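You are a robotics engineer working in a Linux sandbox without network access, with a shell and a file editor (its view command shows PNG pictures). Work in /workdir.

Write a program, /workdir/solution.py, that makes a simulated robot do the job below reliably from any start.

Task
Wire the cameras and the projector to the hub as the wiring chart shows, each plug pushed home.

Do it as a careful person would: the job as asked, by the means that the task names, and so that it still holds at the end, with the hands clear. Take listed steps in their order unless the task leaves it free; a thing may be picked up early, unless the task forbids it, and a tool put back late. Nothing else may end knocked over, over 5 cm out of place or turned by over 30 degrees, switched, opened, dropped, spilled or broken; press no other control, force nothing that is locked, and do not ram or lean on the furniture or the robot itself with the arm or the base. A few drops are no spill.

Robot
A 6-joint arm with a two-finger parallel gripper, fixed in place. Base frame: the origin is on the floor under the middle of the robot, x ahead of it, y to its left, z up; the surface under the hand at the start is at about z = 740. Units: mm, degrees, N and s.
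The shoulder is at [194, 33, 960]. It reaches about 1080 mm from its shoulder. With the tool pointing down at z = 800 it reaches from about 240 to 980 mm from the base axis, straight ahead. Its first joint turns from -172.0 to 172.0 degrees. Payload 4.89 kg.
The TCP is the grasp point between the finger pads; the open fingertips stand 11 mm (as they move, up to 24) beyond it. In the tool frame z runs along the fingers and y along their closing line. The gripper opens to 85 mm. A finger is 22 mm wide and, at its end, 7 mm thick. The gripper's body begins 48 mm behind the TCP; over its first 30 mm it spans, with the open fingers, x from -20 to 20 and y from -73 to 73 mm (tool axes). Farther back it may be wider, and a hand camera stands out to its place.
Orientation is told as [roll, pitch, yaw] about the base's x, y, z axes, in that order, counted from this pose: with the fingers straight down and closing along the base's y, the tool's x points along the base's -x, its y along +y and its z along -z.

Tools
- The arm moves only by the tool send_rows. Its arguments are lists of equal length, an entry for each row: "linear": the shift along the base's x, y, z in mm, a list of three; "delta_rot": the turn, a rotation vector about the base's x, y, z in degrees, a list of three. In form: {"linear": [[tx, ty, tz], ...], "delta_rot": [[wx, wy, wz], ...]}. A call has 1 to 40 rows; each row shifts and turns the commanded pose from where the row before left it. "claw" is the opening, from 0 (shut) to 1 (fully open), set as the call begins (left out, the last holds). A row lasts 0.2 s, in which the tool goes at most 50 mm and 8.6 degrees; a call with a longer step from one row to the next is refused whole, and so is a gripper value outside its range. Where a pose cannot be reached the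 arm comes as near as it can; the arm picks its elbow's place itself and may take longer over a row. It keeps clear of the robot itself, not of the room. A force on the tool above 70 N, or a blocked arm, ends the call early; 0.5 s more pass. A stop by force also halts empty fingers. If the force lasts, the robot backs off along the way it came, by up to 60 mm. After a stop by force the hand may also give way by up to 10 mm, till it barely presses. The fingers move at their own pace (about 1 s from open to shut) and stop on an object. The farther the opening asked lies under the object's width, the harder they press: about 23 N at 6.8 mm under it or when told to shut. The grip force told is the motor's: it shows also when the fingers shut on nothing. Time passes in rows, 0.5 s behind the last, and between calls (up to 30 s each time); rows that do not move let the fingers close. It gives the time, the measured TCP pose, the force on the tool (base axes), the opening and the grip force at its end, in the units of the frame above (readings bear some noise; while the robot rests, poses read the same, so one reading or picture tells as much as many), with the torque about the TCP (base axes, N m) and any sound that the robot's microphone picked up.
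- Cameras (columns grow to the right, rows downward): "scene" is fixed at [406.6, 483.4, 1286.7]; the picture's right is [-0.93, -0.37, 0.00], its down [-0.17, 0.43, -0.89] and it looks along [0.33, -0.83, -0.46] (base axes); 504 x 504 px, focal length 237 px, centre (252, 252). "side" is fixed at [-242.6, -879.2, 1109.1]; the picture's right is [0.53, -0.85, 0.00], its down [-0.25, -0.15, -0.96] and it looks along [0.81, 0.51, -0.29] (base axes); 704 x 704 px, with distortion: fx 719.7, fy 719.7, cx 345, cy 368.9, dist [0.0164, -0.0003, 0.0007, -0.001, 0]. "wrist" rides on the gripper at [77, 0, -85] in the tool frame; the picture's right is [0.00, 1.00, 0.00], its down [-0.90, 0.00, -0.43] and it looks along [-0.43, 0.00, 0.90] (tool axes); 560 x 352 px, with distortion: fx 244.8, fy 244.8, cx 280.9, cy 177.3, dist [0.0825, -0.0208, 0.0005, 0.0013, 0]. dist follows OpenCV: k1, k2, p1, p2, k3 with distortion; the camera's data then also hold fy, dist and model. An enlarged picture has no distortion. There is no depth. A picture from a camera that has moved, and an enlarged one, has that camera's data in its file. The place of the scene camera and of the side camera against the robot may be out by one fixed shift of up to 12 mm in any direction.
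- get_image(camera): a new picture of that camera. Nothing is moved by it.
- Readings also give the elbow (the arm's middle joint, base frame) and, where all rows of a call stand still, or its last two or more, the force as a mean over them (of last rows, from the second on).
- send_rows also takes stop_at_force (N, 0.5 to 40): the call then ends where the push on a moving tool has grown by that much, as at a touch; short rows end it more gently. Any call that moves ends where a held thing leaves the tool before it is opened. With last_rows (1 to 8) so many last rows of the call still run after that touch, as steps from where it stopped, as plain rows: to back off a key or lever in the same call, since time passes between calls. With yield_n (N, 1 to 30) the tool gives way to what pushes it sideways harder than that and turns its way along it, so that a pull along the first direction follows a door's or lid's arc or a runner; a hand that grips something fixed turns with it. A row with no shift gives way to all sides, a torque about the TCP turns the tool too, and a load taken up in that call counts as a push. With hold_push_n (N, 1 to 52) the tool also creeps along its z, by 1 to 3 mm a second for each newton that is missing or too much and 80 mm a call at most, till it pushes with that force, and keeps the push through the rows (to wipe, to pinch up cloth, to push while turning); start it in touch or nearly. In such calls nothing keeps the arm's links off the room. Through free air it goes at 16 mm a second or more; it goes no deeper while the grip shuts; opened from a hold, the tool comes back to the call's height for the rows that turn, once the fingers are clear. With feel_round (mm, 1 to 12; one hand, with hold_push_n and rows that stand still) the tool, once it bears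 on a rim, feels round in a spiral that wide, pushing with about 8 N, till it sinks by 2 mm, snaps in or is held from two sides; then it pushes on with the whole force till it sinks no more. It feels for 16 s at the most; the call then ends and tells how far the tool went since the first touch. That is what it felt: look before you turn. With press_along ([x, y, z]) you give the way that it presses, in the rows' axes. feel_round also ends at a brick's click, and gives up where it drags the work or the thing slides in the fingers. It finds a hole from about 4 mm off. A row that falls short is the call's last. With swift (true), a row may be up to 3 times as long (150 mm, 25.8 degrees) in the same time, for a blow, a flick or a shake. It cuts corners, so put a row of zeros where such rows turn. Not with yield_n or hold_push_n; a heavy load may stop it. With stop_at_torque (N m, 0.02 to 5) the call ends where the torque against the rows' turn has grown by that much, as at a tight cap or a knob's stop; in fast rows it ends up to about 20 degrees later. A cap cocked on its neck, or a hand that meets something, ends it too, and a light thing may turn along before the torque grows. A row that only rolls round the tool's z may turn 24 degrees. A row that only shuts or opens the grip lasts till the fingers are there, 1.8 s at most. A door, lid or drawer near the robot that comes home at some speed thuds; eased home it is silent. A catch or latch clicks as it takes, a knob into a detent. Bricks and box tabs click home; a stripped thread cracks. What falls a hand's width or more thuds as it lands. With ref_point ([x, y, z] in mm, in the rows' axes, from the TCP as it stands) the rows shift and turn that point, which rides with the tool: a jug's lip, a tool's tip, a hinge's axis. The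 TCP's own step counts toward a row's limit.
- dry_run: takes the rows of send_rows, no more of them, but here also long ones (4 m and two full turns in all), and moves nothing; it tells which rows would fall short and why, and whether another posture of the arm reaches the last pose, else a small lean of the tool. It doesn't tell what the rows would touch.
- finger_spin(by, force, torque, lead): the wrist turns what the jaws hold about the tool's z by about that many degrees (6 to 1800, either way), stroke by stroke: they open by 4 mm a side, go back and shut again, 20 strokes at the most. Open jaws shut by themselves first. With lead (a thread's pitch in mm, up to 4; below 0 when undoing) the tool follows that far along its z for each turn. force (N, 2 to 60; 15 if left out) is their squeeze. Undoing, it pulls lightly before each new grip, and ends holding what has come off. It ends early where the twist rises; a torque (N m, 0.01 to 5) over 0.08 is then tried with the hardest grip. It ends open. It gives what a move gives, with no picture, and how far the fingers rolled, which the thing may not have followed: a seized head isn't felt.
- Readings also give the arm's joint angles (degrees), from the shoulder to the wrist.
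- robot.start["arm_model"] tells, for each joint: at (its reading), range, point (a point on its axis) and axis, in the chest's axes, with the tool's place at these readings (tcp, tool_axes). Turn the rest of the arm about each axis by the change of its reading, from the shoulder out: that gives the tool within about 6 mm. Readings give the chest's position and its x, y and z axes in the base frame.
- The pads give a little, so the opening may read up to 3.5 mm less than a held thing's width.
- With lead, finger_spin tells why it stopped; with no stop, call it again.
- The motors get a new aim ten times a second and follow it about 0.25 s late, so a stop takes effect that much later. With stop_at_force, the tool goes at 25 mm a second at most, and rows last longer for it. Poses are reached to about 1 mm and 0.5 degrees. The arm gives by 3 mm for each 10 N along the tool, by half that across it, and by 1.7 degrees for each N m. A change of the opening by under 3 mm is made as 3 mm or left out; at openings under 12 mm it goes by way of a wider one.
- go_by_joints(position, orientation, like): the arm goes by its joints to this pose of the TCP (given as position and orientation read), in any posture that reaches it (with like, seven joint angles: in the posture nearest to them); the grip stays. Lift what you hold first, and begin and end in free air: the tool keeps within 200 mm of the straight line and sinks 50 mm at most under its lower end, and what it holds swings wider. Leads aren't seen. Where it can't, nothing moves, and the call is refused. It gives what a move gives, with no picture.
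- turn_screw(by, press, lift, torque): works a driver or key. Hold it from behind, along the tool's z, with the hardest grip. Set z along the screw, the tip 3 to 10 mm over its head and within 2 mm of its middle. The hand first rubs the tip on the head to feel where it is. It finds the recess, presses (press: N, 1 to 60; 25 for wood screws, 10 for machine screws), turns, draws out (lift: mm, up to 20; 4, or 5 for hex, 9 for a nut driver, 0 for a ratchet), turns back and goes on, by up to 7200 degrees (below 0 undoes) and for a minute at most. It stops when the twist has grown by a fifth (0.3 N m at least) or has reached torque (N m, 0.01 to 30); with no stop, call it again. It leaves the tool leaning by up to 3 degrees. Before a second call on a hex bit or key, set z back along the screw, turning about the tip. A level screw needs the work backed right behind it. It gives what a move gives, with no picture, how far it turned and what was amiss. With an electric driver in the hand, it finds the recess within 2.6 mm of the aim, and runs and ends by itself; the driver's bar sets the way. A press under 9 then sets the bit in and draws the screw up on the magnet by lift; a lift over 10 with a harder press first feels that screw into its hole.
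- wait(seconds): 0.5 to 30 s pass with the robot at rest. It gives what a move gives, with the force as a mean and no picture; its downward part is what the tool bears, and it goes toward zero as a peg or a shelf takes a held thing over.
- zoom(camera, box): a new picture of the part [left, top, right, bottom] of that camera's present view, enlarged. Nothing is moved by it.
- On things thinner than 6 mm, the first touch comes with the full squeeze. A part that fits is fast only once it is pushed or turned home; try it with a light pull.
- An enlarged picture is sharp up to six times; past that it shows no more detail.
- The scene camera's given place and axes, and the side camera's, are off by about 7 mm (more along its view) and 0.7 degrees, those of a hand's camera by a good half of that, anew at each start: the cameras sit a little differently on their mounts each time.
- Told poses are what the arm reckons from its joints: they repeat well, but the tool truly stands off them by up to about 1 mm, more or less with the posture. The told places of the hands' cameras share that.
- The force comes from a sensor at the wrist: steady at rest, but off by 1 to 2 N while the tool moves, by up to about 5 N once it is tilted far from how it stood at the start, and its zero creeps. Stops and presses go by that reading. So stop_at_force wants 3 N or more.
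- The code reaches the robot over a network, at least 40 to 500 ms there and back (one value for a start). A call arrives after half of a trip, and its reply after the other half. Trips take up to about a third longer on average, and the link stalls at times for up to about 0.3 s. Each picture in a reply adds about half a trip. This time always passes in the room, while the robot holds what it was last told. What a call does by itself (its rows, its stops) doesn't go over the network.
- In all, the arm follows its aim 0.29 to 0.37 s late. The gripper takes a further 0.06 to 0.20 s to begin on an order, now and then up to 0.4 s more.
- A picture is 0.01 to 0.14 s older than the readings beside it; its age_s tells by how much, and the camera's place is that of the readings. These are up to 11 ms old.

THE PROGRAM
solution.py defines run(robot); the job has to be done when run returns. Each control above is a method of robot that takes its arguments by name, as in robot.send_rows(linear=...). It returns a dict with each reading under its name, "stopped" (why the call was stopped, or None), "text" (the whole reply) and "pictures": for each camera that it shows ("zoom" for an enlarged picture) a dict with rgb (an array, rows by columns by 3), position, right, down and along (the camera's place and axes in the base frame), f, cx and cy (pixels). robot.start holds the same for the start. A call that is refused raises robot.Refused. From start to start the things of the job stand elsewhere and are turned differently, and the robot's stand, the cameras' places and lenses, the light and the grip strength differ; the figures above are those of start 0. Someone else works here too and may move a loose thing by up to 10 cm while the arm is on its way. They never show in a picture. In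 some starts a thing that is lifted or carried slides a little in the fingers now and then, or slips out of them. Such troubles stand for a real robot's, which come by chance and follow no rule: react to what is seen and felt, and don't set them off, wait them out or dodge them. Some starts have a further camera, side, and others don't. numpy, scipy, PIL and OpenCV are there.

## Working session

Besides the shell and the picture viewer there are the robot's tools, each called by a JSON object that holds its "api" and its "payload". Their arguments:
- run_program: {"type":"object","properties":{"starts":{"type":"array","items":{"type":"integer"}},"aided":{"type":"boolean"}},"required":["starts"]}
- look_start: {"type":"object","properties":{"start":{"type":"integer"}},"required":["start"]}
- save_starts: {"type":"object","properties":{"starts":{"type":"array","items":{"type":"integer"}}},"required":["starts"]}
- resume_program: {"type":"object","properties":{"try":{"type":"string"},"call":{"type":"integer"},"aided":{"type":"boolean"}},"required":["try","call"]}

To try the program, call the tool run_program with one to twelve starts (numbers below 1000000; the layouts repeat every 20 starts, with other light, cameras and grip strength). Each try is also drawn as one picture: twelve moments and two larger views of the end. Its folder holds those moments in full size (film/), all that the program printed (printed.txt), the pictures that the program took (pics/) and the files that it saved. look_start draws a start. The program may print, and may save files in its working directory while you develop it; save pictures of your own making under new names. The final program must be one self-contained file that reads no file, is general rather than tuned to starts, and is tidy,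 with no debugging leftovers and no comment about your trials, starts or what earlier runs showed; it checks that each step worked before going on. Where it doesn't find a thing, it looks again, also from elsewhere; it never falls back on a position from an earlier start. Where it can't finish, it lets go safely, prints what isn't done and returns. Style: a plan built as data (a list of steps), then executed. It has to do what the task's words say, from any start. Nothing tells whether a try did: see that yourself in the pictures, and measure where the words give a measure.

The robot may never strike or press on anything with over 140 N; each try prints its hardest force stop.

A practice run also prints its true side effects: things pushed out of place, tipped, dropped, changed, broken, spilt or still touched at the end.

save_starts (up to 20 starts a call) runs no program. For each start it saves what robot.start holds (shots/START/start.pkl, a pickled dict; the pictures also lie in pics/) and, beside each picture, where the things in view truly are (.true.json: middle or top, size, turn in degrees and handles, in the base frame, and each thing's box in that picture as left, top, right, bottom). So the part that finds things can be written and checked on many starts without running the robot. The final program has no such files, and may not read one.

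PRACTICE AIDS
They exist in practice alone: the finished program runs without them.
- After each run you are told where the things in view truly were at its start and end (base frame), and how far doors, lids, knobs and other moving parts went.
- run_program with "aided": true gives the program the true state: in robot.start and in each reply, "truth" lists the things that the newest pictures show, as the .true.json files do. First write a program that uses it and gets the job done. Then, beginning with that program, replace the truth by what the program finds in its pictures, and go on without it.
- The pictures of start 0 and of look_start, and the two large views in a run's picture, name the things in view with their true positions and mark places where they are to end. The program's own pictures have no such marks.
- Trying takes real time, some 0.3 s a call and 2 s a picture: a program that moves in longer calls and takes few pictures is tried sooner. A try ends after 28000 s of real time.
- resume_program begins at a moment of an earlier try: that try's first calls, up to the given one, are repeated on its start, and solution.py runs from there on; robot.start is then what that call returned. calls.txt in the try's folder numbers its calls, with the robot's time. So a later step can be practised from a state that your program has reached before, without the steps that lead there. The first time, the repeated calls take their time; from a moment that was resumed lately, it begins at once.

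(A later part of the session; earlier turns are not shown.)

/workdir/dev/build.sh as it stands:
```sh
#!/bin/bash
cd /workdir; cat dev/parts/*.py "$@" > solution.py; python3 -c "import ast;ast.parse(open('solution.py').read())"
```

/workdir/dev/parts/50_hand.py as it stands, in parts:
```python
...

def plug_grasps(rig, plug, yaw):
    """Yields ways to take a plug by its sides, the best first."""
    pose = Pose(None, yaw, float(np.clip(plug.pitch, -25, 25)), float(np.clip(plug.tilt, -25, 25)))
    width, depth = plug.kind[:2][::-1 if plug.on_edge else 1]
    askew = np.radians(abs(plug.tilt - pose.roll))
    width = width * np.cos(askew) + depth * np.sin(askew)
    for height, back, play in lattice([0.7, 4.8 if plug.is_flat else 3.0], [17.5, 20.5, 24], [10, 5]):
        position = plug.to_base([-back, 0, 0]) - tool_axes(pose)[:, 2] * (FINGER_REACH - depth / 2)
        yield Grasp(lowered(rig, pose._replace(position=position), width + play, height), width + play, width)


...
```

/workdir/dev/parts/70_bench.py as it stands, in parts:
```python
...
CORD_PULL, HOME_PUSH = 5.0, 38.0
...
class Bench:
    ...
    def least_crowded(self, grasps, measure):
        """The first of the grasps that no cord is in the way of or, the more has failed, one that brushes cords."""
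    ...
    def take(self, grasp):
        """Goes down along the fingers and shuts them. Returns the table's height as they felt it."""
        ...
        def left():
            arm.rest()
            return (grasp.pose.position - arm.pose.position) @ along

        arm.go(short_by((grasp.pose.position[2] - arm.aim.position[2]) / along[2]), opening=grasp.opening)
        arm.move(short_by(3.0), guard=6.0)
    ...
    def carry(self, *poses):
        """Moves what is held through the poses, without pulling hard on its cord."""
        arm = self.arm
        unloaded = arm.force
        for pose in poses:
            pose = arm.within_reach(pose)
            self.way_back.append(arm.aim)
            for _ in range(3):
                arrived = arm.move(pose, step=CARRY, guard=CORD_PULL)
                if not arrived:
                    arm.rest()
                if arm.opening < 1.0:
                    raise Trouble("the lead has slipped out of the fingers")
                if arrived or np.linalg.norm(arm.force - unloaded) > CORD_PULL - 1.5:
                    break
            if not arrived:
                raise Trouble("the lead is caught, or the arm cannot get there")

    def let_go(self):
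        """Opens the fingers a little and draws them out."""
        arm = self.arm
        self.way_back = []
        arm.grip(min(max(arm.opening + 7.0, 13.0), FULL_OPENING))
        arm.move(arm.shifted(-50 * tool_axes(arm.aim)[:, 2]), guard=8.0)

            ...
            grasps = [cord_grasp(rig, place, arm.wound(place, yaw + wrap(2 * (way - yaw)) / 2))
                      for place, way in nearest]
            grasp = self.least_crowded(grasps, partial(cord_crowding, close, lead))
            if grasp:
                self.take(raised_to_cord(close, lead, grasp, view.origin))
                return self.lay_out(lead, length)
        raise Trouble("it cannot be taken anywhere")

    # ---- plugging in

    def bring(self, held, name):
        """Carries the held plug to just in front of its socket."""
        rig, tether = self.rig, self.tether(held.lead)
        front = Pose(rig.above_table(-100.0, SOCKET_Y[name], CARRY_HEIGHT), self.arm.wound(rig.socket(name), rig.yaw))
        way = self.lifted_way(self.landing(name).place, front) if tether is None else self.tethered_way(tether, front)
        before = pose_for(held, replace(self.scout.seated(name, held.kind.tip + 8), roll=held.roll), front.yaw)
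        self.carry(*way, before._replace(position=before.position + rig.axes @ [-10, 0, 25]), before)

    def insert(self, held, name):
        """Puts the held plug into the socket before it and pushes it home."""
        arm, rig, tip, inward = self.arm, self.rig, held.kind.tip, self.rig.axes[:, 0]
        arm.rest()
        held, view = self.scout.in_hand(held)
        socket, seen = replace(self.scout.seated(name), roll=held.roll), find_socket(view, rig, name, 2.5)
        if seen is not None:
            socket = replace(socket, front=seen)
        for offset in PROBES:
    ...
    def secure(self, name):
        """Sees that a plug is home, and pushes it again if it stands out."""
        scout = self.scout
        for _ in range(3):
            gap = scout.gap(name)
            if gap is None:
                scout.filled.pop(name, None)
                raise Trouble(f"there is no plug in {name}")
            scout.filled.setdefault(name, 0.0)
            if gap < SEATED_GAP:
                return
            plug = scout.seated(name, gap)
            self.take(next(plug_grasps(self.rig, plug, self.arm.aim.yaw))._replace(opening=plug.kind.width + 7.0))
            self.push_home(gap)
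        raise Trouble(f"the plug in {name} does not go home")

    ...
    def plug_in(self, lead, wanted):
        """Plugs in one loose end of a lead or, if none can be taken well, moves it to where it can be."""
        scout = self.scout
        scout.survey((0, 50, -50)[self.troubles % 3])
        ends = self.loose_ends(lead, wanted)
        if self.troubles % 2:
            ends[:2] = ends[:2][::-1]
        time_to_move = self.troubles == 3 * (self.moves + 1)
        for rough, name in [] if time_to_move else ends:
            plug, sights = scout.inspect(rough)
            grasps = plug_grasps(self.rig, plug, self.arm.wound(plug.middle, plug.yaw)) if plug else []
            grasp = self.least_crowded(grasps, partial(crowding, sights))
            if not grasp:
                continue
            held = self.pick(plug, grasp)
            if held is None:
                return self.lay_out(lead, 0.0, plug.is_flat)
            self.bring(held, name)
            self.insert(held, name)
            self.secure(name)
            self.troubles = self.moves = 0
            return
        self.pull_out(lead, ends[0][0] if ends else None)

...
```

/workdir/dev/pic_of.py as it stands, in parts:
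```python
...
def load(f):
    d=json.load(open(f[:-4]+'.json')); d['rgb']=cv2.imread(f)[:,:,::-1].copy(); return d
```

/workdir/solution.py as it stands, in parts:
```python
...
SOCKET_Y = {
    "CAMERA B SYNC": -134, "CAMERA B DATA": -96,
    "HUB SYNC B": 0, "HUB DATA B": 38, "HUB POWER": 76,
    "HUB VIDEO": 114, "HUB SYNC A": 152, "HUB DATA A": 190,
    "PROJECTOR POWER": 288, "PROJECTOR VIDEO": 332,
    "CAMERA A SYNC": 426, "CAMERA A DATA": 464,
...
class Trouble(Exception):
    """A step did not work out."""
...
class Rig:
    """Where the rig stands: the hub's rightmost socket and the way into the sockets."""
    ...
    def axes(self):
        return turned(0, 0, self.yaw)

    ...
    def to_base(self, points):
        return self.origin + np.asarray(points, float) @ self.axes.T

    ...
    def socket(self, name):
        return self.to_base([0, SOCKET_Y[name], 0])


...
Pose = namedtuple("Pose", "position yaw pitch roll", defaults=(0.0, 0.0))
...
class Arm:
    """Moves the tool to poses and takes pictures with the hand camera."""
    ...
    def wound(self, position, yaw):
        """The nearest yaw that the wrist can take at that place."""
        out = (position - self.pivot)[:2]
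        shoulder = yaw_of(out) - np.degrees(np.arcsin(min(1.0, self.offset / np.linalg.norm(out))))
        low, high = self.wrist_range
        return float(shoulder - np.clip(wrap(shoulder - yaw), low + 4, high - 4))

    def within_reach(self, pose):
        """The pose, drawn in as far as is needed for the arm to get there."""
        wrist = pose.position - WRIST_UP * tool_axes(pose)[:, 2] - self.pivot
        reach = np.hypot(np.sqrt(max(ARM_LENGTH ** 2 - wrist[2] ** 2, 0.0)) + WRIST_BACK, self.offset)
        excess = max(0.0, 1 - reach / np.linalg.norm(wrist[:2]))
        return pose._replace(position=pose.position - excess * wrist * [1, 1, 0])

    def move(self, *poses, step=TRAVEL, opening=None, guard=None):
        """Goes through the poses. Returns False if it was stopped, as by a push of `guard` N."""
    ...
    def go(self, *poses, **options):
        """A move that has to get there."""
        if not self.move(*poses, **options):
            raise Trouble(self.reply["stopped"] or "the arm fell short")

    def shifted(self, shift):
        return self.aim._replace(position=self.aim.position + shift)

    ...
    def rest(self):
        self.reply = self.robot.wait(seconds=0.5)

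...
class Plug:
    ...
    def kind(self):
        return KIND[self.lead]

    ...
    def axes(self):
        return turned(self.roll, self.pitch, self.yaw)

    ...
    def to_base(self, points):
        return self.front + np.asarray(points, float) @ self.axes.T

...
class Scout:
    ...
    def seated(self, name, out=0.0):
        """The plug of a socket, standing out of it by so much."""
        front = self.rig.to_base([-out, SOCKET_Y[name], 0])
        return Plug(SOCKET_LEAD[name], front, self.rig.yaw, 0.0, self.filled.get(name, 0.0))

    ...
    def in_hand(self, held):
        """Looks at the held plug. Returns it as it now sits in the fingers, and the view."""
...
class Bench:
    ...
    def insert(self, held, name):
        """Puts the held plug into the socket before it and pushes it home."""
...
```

```bash
cd /workdir && grep -B1 'gap PROJECTOR POWER' runs/020_start77/log.txt; awk '/^\[65[0-9] /{p=1} /^\[67[3-9] /{p=0} p' runs/020_start77/log.txt | cut -c1-150 | tail -22; for r in runs/020_*; do echo -n "$r pitch: "; grep 'in_hand' $r/log.txt | sed -E 's/.*in_hand (.).* p(-?[0-9.]+) r.*/\1\2/' | tr '\n' ' '; echo; done
```

```text
     fit red([-13.9, 287.7, 45.0] y0 p-0.2 r-1.1) 1.00
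[100 180s] gap PROJECTOR POWER -0.05
--
     fit red([-14.7, 287.8, 45.0] y0 p-0.1 r-1.4) 1.00
[683 1325s] gap PROJECTOR POWER 0.72
[656 1292s] bring F [-1.0, 1.1, -0.4]
     . 657 wait [-32.75, 463.73, 64.2] [0.0, 0.0, 0.2] F [-1.3, 1.2, -0.6] w 16.8 
     fit blue([-30.6, 464.1, 44.6] y0 p-5.2 r-0.0) 0.99
     fit blue([-30.5, 464.1, 44.5] y0 p-5.9 r-0.1) 0.99
[658 1294s] in_hand blue([16.11, 0.37, -18.3] y-0.1 p-5.2 r-0.0)
[658 1294s] socket CAMERA A DATA [-0.13, 0.5]
     . 659 send [-24.55, 463.3, 65.1] [0.0, 5.4, 0.3] F [-1.1, 0.4, -0.5] w 16.8 
     . 660 wait [-24.62, 463.37, 65.3] [0.0, 5.4, 0.3] F [-1.1, 0.8, -0.4] w 16.8 
     . 661 send [-20.03, 463.44, 65.8] [0.0, 5.6, 0.4] F [-7.3, 0.6, 1.9] w 16.8 
     . 662 wait [-19.53, 463.36, 65.7] [0.0, 5.6, 0.4] F [-6.9, 1.1, 2.6] w 16.8 
     . 663 send [-12.11, 463.71, 64.9] [-0.2, 6.9, 0.2] F [-28.6, -2.9, 3.8] w 16.8 
[663 1300s] TEXT heard: snap
     . 664 wait [-11.96, 463.71, 64.8] [-0.1, 6.8, 0.3] F [-28.7, -1.7, 3.9] w 16.8 
     . 665 send [-12.46, 463.64, 64.5] [0.0, 5.8, 0.3] F [-7.7, 1.8, 1.4] w 16.8 
     . 666 send [-12.53, 463.71, 64.5] [0.1, 5.9, 0.3] F [-1.0, 0.6, -0.1] w 24.0 
     . 667 wait [-12.53, 463.71, 64.5] [0.1, 5.9, 0.3] F [-1.0, 0.8, 0.2] w 24.0 
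     . 668 send [-9.49, 463.07, 87.4] [0.0, 5.2, 0.3] F [-2.3, 1.0, 1.8] w 24.0 stopped in row 2: the force on the tool changed by as much as was aske
[668 1310s] insert CAMERA A DATA
     fit blue([-14.0, 463.9, 45.0] y0 p-0.2 r-0.0) 1.00
[671 1313s] gap CAMERA A DATA -0.03
     fit blue([-14.0, 463.9, 45.0] y0 p-0.2 r-0.0) 1.00
runs/020_start60 pitch: r-1.3 r-1.1 w-2.8 w-1.4 y-1.7 p-1.9 p-1.1 g-1.1 g-1.7 y-3.9 b-1.5 b-2.4 
runs/020_start62 pitch: r-0.9 r-0.6 w-1.1 w-1.8 y-1.2 p-1.3 p-1.3 g-1.1 g-1.5 y-1.3 b-2.3 b-2.1 
runs/020_start64 pitch: r-1.2 r-1.1 w-2.3 w-2.1 y-1.4 p-1.6 p-1.7 g-2.3 g3.4 y-2.3 b-1.8 b-1.7 
runs/020_start65 pitch: r-1.1 r-0.8 w-1.4 w-1.8 y-1.1 p-1.5 p-1.5 g-1.5 g-1.3 y-0.7 b-1.3 b-1.5 
runs/020_start67 pitch: r-1.0 r-1.0 w-5.4 w-2.1 y-3.9 p-5.0 p-1.9 p3.6 g-1.7 g-2.9 y-1.5 b-1.8 b-1.8 
runs/020_start68 pitch: r0.6 r-0.4 w-2.1 w-2.1 y-4.7 p-3.7 p-1.1 g-1.2 g-1.6 y-1.6 b-6.9 b-2.2 
runs/020_start69 pitch: r-4.6 r-0.7 w-1.5 w-1.9 y-2.7 p-2.5 p-1.2 g-1.3 g-1.2 y-1.2 b-6.3 b-1.6 
runs/020_start71 pitch: r-1.6 r-1.3 w-1.5 w-1.6 y-1.4 p-1.5 p-1.5 g-2.2 g-1.8 y-1.8 b-1.4 b-1.8 
runs/020_start75 pitch: r-0.9 r-1.1 w-1.6 w-1.6 y0.6 p-1.6 p-1.0 g-3.8 g-1.6 y-1.6 b-1.6 b-2.1 
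runs/020_start77 pitch: r-1.0 r-0.7 w-1.8 w-4.2 y-3.5 p-1.2 p-1.1 g-6.8 g-5.7 y-6.3 b-5.4 b-5.2 
runs/020_start78 pitch: r-0.7 r-2.3 w-1.7 w-1.4 y-1.8 p-1.8 p-1.4 g-1.6 g-2.0 y-1.7 b-2.3 b-1.7 
runs/020_start79 pitch: r-0.7 r-1.4 w-1.8 w-2.2 y-1.0 p-1.8 p-1.5 g-1.1 g-3.6 y-1.0 b-1.6 b-1.8 
```

```bash
cd /workdir && dev/build.sh && cat > dev/t_reach.py <<'EOF'
import sys,glob,pickle,re,numpy as np
sys.path.insert(0,'/workdir')
import solution as S
class R: pass
rigs={}
for f in sorted(glob.glob('/workdir/runs/*/rig.pkl')):
    n=int(re.search(r'start(\d+)',f).group(1)); rigs.setdefault(n%20,{})[n]=pickle.load(open(f,'rb'))
for L in sorted(rigs):
    r=R(); r.start=pickle.load(open(f'/workdir/shots/{L}/start.pkl','rb'))
    arm=S.Arm(r)
    for n,d in rigs[L].items():
        rig=S.Rig(d['origin'],d['yaw']); out=[]
        for name in S.SOCKET_Y:
            for x in np.arange(-60,200,1.0):
                p=S.Pose(rig.to_base([x,S.SOCKET_Y[name],20]),rig.yaw)
                if np.linalg.norm(arm.within_reach(p).position-p.position)>0: break
            out.append(int(x))
        print(L,n,np.round(arm.pivot),np.round(d['origin']),out)
EOF
python3 dev/t_reach.py
```

```text
0 0 [ 60.   0. 960.] [ 468. -659.  785.] [107, 120, 144, 151, 156, 160, 161, 162, 155, 149, 127, 116]
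0 60 [ 60.   0. 960.] [ 468. -660.  785.] [106, 119, 144, 150, 155, 159, 161, 161, 154, 148, 127, 115]
1 1 [ 60.   0. 960.] [ 327. -729.  786.] [87, 108, 152, 165, 177, 187, 195, 199, 199, 199, 199, 199]
1 21 [ 60.   0. 960.] [ 327. -731.  785.] [86, 107, 151, 164, 176, 186, 194, 199, 199, 199, 199, 199]
2 2 [ 60.  -0. 960.] [ 505. -695.  785.] [57, 70, 94, 101, 106, 109, 111, 111, 104, 98, 77, 65]
2 22 [ 60.  -0. 960.] [ 504. -695.  784.] [57, 70, 94, 101, 106, 110, 111, 112, 105, 99, 78, 66]
2 62 [ 60.  -0. 960.] [ 503. -694.  785.] [58, 71, 95, 102, 107, 110, 112, 112, 106, 99, 78, 66]
3 3 [ 60.   0. 960.] [ 504. -695.  785.] [57, 70, 94, 101, 106, 109, 111, 111, 105, 98, 77, 65]
4 4 [ 60.   0. 960.] [ 397. -659.  785.] [138, 153, 184, 193, 199, 199, 199, 199, 199, 199, 191, 181]
4 24 [ 60.   0. 960.] [ 398. -658.  784.] [138, 154, 184, 193, 199, 199, 199, 199, 199, 199, 191, 181]
4 64 [ 60.   0. 960.] [ 399. -659.  785.] [137, 153, 183, 192, 199, 199, 199, 199, 199, 199, 190, 180]
5 5 [ 60.   0. 960.] [ 468. -660.  786.] [107, 120, 144, 151, 156, 159, 161, 161, 155, 148, 127, 116]
5 65 [ 60.   0. 960.] [ 468. -659.  785.] [107, 120, 144, 151, 156, 159, 161, 161, 155, 148, 127, 115]
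6 46 [ 60.   0. 960.] [ 363. -694.  785.] [114, 132, 169, 180, 189, 197, 199, 199, 199, 199, 199, 193]
7 47 [ 60.   0. 960.] [ 397. -801.  785.] [-14, 7, 51, 64, 76, 86, 94, 101, 111, 112, 106, 102]
7 67 [ 60.   0. 960.] [ 398. -801.  785.] [-14, 7, 50, 64, 76, 86, 94, 100, 110, 111, 105, 101]
8 48 [ 60.   0. 960.] [ 398. -589.  786.] [199, 199, 199, 199, 199, 199, 199, 199, 199, 199, 199, 199]
8 68 [ 60.   0. 960.] [ 397. -588.  785.] [199, 199, 199, 199, 199, 199, 199, 199, 199, 199, 199, 199]
9 9 [ 60.  -0. 960.] [ 433. -766.  785.] [14, 32, 68, 79, 89, 97, 103, 107, 111, 110, 99, 92]
9 29 [ 60.  -0. 960.] [ 434. -766.  785.] [14, 32, 68, 79, 89, 97, 103, 107, 111, 109, 99, 92]
9 69 [ 60.  -0. 960.] [ 433. -765.  784.] [15, 33, 69, 80, 90, 97, 104, 108, 112, 110, 100, 93]
10 50 [ 60.  -0. 960.] [ 291. -695.  785.] [137, 158, 199, 199, 199, 199, 199, 199, 199, 199, 199, 199]
11 51 [ 60.  -0. 960.] [ 364. -765.  786.] [36, 57, 101, 114, 126, 136, 144, 151, 160, 161, 156, 151]
11 71 [ 60.  -0. 960.] [ 363. -765.  785.] [37, 58, 102, 115, 127, 137, 145, 152, 161, 162, 157, 152]
12 52 [ 60.   0. 960.] [ 504. -695.  785.] [57, 70, 94, 101, 106, 109, 111, 111, 104, 98, 77, 65]
13 53 [ 60.  -0. 960.] [ 504. -624.  785.] [124, 134, 153, 157, 160, 162, 161, 159, 147, 138, 111, 97]
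14 54 [ 60.   0. 960.] [ 363. -695.  786.] [113, 131, 168, 179, 188, 196, 199, 199, 199, 199, 199, 192]
15 55 [ 60.  -0. 960.] [ 504. -624.  786.] [123, 133, 152, 157, 160, 161, 161, 159, 147, 138, 111, 97]
15 75 [ 60.  -0. 960.] [ 503. -624.  785.] [124, 134, 153, 158, 160, 162, 161, 160, 148, 139, 112, 98]
16 56 [ 60.   0. 960.] [ 433. -765.  785.] [14, 32, 69, 80, 90, 97, 103, 108, 112, 110, 100, 93]
17 57 [ 60.   0. 960.] [ 503. -625.  785.] [123, 133, 152, 157, 160, 161, 161, 159, 147, 138, 112, 98]
17 77 [ 60.   0. 960.] [ 504. -623.  785.] [124, 134, 153, 157, 160, 162, 161, 160, 148, 139, 112, 98]
18 58 [ 60.   0. 960.] [ 504. -765.  785.] [-13, 3, 33, 42, 49, 54, 58, 61, 59, 55, 39, 30]
18 78 [ 60.   0. 960.] [ 504. -765.  786.] [-13, 3, 33, 42, 49, 54, 58, 61, 59, 55, 39, 30]
19 79 [ 60.   0. 960.] [ 291. -694.  785.] [138, 159, 199, 199, 199, 199, 199, 199, 199, 199, 199, 199]
```

```bash
cd /workdir && python3 - <<'EOF'
import glob,re,collections,numpy as np
for f in sorted(glob.glob('runs/01[3-9]*/log.txt')+glob.glob('runs/02*/log.txt')):
    g=collections.defaultdict(list)
    for l in open(f):
        m=re.match(r'\[\d+ \d+s\] gap (.*) (\S+)$',l.strip())
        if m and m.group(2)!='None': g[m.group(1)].append(float(m.group(2)))
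    d=[(k,round(v[-1]-v[0],2)) for k,v in g.items() if len(v)>1]
    if d: print(f.split('/')[1],' '.join('%5.2f'%x for k,x in d), [k for k,x in d if abs(x)>0.3])
EOF
python3 - <<'EOF'
import cv2,numpy as np
a=[cv2.imread('/workdir/runs/020_start77/fit_%04d.png'%n) for n in (100,683)]
cv2.imwrite('/workdir/pics/a.png',np.hstack(a))
EOF
```

```text
013_start21 -0.01  0.07 -0.07 -0.01 -0.45  0.02  0.13  0.01 -0.14  0.29  0.00 -0.07 ['HUB SYNC A']
013_start22 -0.34  0.29  0.09  0.36 -0.01  0.11  0.16 -0.12 -0.15 -0.06 -0.15 -0.11 ['PROJECTOR POWER', 'PROJECTOR VIDEO']
013_start24 -0.17  0.14  0.00  0.41  0.32  0.46  0.08  0.02 -0.11  0.25 -0.01 ['PROJECTOR VIDEO', 'HUB SYNC A', 'HUB SYNC B']
013_start29 -0.21 -0.06  0.12  0.07  0.04 -0.27 -0.17  0.25  0.27  0.06  0.15  0.02 []
013_start3 -0.23  0.17  0.05 -0.31 -0.07 -0.37  0.25 -0.18  0.16  0.08  0.24 -0.06 ['HUB VIDEO', 'HUB SYNC B']
013_start5 -0.29 -0.15  0.17  0.26 -0.14  0.03 -0.16 -0.03 -0.05 -0.04 -0.04 -0.22 []
016_start46 -0.11  0.17  0.10  0.15  0.13 -0.07 -0.25 -0.09 -0.01 -0.20  0.08  0.01 []
016_start47  0.14  0.11  0.00 -0.06  0.28 -2.91  0.08  0.67 -0.03  0.21 -0.02 ['CAMERA B SYNC', 'HUB DATA B']
016_start48 -0.36  0.03  0.04 -0.11 -0.14 -0.30 -0.02 -0.11 -0.43  0.02 -0.18  0.23 ['PROJECTOR POWER', 'CAMERA B DATA']
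016_start50 -0.05  0.14 -0.25 -0.07  0.07  0.16  0.06 -0.31 -0.15 -0.20 -0.25  0.01 ['HUB DATA B']
016_start51 -0.21  0.00 -0.11  0.25  0.01  0.11 -0.06  0.06 -0.21  0.00  0.03  0.05 []
016_start52  0.05  0.24 -0.14  0.44  0.31 -0.04 -0.35  0.31 -0.20  0.25  0.04  0.21 ['PROJECTOR VIDEO', 'HUB SYNC A', 'HUB SYNC B', 'HUB DATA B']
016_start53  0.11  0.07  0.18 -0.02  0.06  0.34  0.13  0.00 -0.06 -0.24  0.44  0.11 ['CAMERA B SYNC', 'HUB DATA A']
016_start54 -0.40 -0.24 -0.48 -0.03  0.16 -0.18  0.01 -0.19  0.12 -0.21  0.01  0.14 ['HUB POWER', 'HUB VIDEO']
016_start55  0.35 -0.07 -0.17  0.05 -0.07 -0.10 -0.10  0.24  0.02  0.09  0.13  0.03 ['PROJECTOR POWER']
016_start56 -0.07  0.06 -0.37  0.52  0.22  0.14  0.12 -0.27 -0.12 -0.05  0.09  0.20 ['HUB VIDEO', 'PROJECTOR VIDEO']
016_start57 -0.16  0.07 -0.01 -0.33 -0.02 -0.19  0.09  0.41 -0.05  0.21  0.08  0.02 ['PROJECTOR VIDEO', 'HUB DATA B']
016_start58 -0.02 -0.02  0.46  0.08 -0.25 -0.11 -3.09  0.05 -0.20  0.07  0.46  0.21 ['HUB VIDEO', 'CAMERA B SYNC', 'HUB DATA A']
020_start60  0.19 -0.15 -0.35  0.21 -0.06 -0.07 -0.02 -0.23  0.14 -0.18 -0.34 -0.05 ['HUB VIDEO', 'CAMERA A DATA']
020_start62 -0.20  0.14  0.00  0.06 -0.04  0.03  0.10  0.21 -0.09 -0.10 -0.24 -0.01 []
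020_start64 -0.29  0.04  0.19  0.04 -0.13  0.12  0.28  0.04  0.18 -0.05 -0.15  0.01 []
020_start65 -0.15 -0.02 -0.05  0.19  0.03 -0.10  0.08  0.14  0.06  0.17  0.10 -0.16 []
020_start67  0.05  0.10  0.08 -0.20 -0.03 -0.18 -0.13  0.13  0.00 -0.26  0.15  0.29 []
020_start68  0.08  0.05  0.09  0.21  0.13 -0.30 -0.02 -0.09 -0.33  0.20  0.15  0.03 ['CAMERA B DATA']
020_start69  0.15  0.16  0.27  0.05  0.19 -0.05 -0.09 -0.17 -0.12 -0.25 -0.07  0.08 []
020_start71  0.29  0.32 -0.22 -0.09 -0.32  0.14 -0.16  0.05  0.16  0.13 -0.28 -0.04 ['HUB POWER', 'HUB SYNC A']
020_start75 -0.20  0.09 -0.38  0.17  0.23  0.05 -0.04 -0.11  0.19 -0.14 -0.02 -0.04 ['PROJECTOR VIDEO']
020_start77  0.77  0.21  0.08 -0.14 -0.28 -0.23 -0.36  0.14 -0.22  0.10  0.03  0.04 ['PROJECTOR POWER', 'CAMERA B SYNC']
020_start78  0.27  0.15 -0.09  0.28  0.10 -0.06 -0.04  0.01 -0.40  0.13  0.18  0.02 ['CAMERA B DATA']
020_start79 -0.04 -0.01 -0.06  0.15  0.10  0.24 -0.17 -0.08  0.02  0.45 -0.24 -0.03 ['CAMERA A SYNC']
```

View /workdir/pics/a.png

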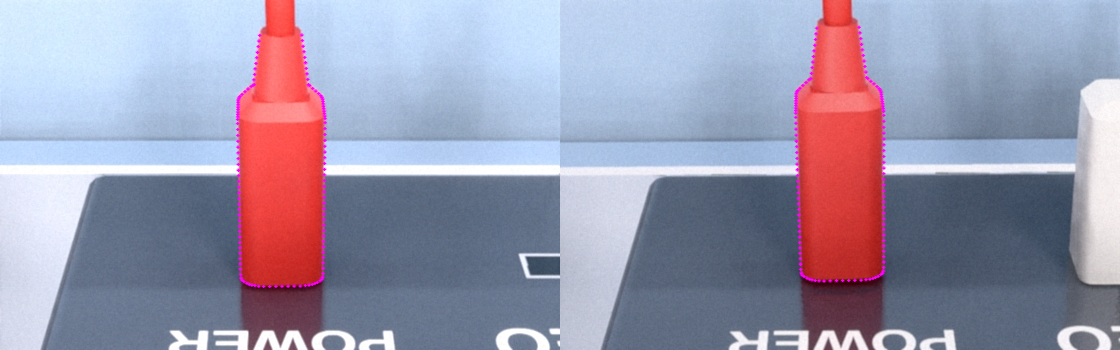

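```bash
cd /workdir && python3 - <<'EOF'
import re,glob
def sub(path,a,b):
    s=open(path).read(); assert s.count(a)==1,(path,a,s.count(a)); open(path,'w').write(s.replace(a,b))
sub('dev/parts/50_hand.py','''def plug_grasps(rig, plug, yaw):
    """Yields ways to take a plug by its sides, the best first."""
    pose = Pose(None, yaw, float(np.clip(plug.pitch, -25, 25)), float(np.clip(plug.tilt, -25, 25)))
''','''def plug_grasps(rig, plug, yaw, lean):
    """Yields ways to take a plug by its sides with the hand leaning back by so much, the best first."""
    pose = Pose(None, yaw, float(np.clip(plug.pitch - lean, -25, 25)), float(np.clip(plug.tilt, -25, 25)))
''')
sub('dev/parts/70_bench.py','''    # ---- plugging in

''','''    # ---- plugging in

    def lean(self, name):
        """How far the hand has to lean back to have reach to spare at a socket."""
        for lean in (0.0, 5.0, 10.0, 15.0):
            beyond = Pose(self.rig.to_base([25, SOCKET_Y[name], 20]), self.rig.yaw, -lean)
            if np.allclose(self.arm.within_reach(beyond).position, beyond.position):
                break
        return lean

''')
sub('dev/parts/70_bench.py','''        arm.rest()
        held, view = self.scout.in_hand(held)
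''','''        arm.rest()
        self.way_back.append(arm.aim)
        held, view = self.scout.in_hand(held)
''')
sub('dev/parts/70_bench.py','''        arm = self.arm
        self.way_back = []
        arm.move(arm.shifted((distance + 9.0) * self.rig.axes[:, 0]), step=2.0, guard=HOME_PUSH)
        arm.rest()
        arm.go(arm.aim._replace(position=arm.pose.position + 0.8 * self.rig.axes[:, 0]))
        self.let_go()
''','''        arm, inward, start = self.arm, self.rig.axes[:, 0], self.arm.pose.position
        arm.move(arm.shifted((distance + 9.0) * inward), step=2.0, guard=HOME_PUSH)
        arm.rest()
        if (arm.pose.position - start) @ inward < distance - 4.0:
            raise Trouble("the plug does not go in far enough")
        self.way_back = []
        arm.go(arm.aim._replace(position=arm.pose.position + 0.8 * inward))
        self.let_go()
''')
sub('dev/parts/70_bench.py','''            plug = scout.seated(name, gap)
            self.take(next(plug_grasps(self.rig, plug, self.arm.aim.yaw))._replace(opening=plug.kind.width + 7.0))
''','''            grasp = next(plug_grasps(self.rig, scout.seated(name, gap), self.arm.aim.yaw, self.lean(name)))
            self.take(grasp._replace(opening=grasp.width + 7.0))
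''')
sub('dev/parts/70_bench.py','''            grasps = plug_grasps(self.rig, plug, self.arm.wound(plug.middle, plug.yaw)) if plug else []
            grasp = self.least_crowded(grasps, partial(crowding, sights))
''','''            if plug is None:
                continue
            grasps = plug_grasps(self.rig, plug, self.arm.wound(plug.middle, plug.yaw), self.lean(name))
            grasp = self.least_crowded(grasps, partial(crowding, sights))
''')
sub('dev/parts/70_bench.py','''            if not grasp:
                continue
            held''','''            if grasp is None:
                continue
            held''')
fs=sorted(glob.glob('dev/parts/*.py'))
for i,f in enumerate(fs):
    s=open(f).read().strip('\n')+'\n'
    open(f,'w').write(('\n\n' if i else '')+s)
EOF
dev/build.sh && awk 'length>120{print FILENAME": "FNR": "length}' solution.py; python3 - <<'EOF'
import re
s=open('/workdir/solution.py').read()
print(len(re.findall(r'\n\n\n\n',s)), [m.start() for m in re.finditer(r'[^\n]\n\n# -------',s)])
EOF
grep -n "def push_home" -A16 solution.py; for r in runs/020_* runs/016_*; do python3 - $r <<'EOF'
import sys,re
L=open(sys.argv[1]+'/log.txt').read().split('\n')
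out=[]
for i,l in enumerate(L):
    if 'heard: snap' in l:
        try:
            b=float(re.search(r'\[(-?[\d.]+),',L[i-2]).group(1)); a=float(re.search(r'\[(-?[\d.]+),',L[i+1]).group(1))
            j=i
            while 'in_hand' not in L[j]: j-=1
            m=re.search(r'\(\[(-?[\d.]+), (-?[\d.]+), (-?[\d.]+)\] y\S+ p(\S+)',L[j]); import numpy as np
            pit=float(re.search(r'\] \[\S+, (\S+),',L[i-2]).group(1))
            fx=float(m.group(1))*np.cos(np.radians(pit))+float(m.group(3))*np.sin(np.radians(pit))
            out.append('%.1f'%(a+fx))
        except Exception as e: out.append('?')
print(sys.argv[1],' '.join(out))
EOF
done
```

```text
0 [614, 2267]
1358:    def push_home(self, distance):
1359-        """Pushes the held plug on by a distance and firmly against the housing, and lets go."""
1360-        arm, inward, start = self.arm, self.rig.axes[:, 0], self.arm.pose.position
1361-        arm.move(arm.shifted((distance + 9.0) * inward), step=2.0, guard=HOME_PUSH)
1362-        arm.rest()
1363-        if (arm.pose.position - start) @ inward < distance - 4.0:
1364-            raise Trouble("the plug does not go in far enough")
1365-        self.way_back = []
1366-        arm.go(arm.aim._replace(position=arm.pose.position + 0.8 * inward))
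1367-        self.let_go()
1368-
1369-    def secure(self, name):
1370-        """Sees that a plug is home, and pushes it again if it stands out."""
1371-        scout = self.scout
1372-        for _ in range(3):
1373-            gap = scout.gap(name)
1374-            if gap is None:
runs/020_start60 1.3 1.5 1.1 -0.1 2.0 1.4 1.6 1.0 1.5 1.3 1.2 2.0
runs/020_start62 1.4 1.0 0.8 1.3 1.2 1.4 1.3 1.7 1.3 0.9 1.1 1.0
runs/020_start64 1.2 1.7 1.7 1.2 1.3 1.3 1.3 1.6 1.9 1.2 1.8 1.8
runs/020_start65 1.8 1.2 1.8 1.1 1.5 1.9 1.7 1.8 1.5 0.8 0.8 1.8
runs/020_start67 3.3 2.7 3.1 2.4 1.4 0.9 2.3 2.2 2.1 2.4 2.9 2.9
runs/020_start68 1.9 1.8 1.6 1.6 2.2 2.0 1.5 1.6 1.2 1.7 1.8 1.8
runs/020_start69 1.5 1.2 2.5 2.6 1.2 1.7 1.3 2.1 1.6 1.7 1.5 3.4
runs/020_start71 1.0 0.9 1.1 1.2 1.1 1.1 0.9 1.4 1.2 0.8 0.9 1.4
runs/020_start75 3.3 2.3 1.6 2.4 2.0 1.8 2.2 2.5 3.3 1.9 2.8 2.5
runs/020_start77 2.5 2.7 2.5 -0.2 1.9 1.8 2.2 1.9 2.4 1.8 2.1 2.3
runs/020_start78 1.6 1.8 1.6 -0.0 1.7 1.9 1.4 2.0 2.1 1.5 2.4 1.8
runs/020_start79 2.2 2.5 2.3 1.9 1.8 1.6 1.5 2.0 2.6 1.7 2.4 2.7
runs/016_start46 1.1 1.9 1.3 1.7 1.5 0.9 1.3 0.9 1.1 1.6 1.0 1.5
runs/016_start47 2.2 2.0 2.1 -0.1 2.0 0.4 1.2 1.6 2.1 1.8 2.5 2.6
runs/016_start48 0.8 1.8 1.0 1.1 0.8 1.8 1.4 1.7 1.3 1.5 1.5 2.1
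runs/016_start50 1.5 2.4 2.2 2.1 1.7 1.6 1.5 2.4 2.5 1.6 2.2 1.7
runs/016_start51 2.5 2.2 3.5 2.0 2.7 2.2 2.1 3.0 2.3 2.5 2.7 2.7
runs/016_start52 0.2 1.9 1.0 0.5 1.1 1.5 1.9 1.5 1.5 1.2 0.9 1.6
runs/016_start53 1.3 1.5 1.5 1.7 1.4 1.4 1.9 1.6 1.8 1.8 1.7 1.9
runs/016_start54 1.8 2.1 2.0 0.8 1.6 1.5 1.4 2.2 2.0 1.6 2.0 2.1
runs/016_start55 1.2 1.5 0.0 1.4 1.5 2.3 1.6 1.5 1.6 1.5 1.5 1.8
runs/016_start56 1.6 2.2 2.6 1.1 1.9 1.9 1.9 2.7 3.0 2.3 3.2 2.7
runs/016_start57 1.8 1.4 1.6 0.9 1.6 1.9 1.4 2.0 1.7 1.1 1.5 1.6
runs/016_start58 2.3 1.6 1.8 1.7 2.4 1.8 1.8 1.8 2.5 2.7 1.8 1.8
```

```bash
cd /workdir && sed -i 's/< distance - 4.0:/< distance - 3.0:/' dev/parts/70_bench.py && dev/build.sh dev/x_debug.py && rm -rf dev/parts_021 && cp -r dev/parts dev/parts_021
```

```text
(no output)
```

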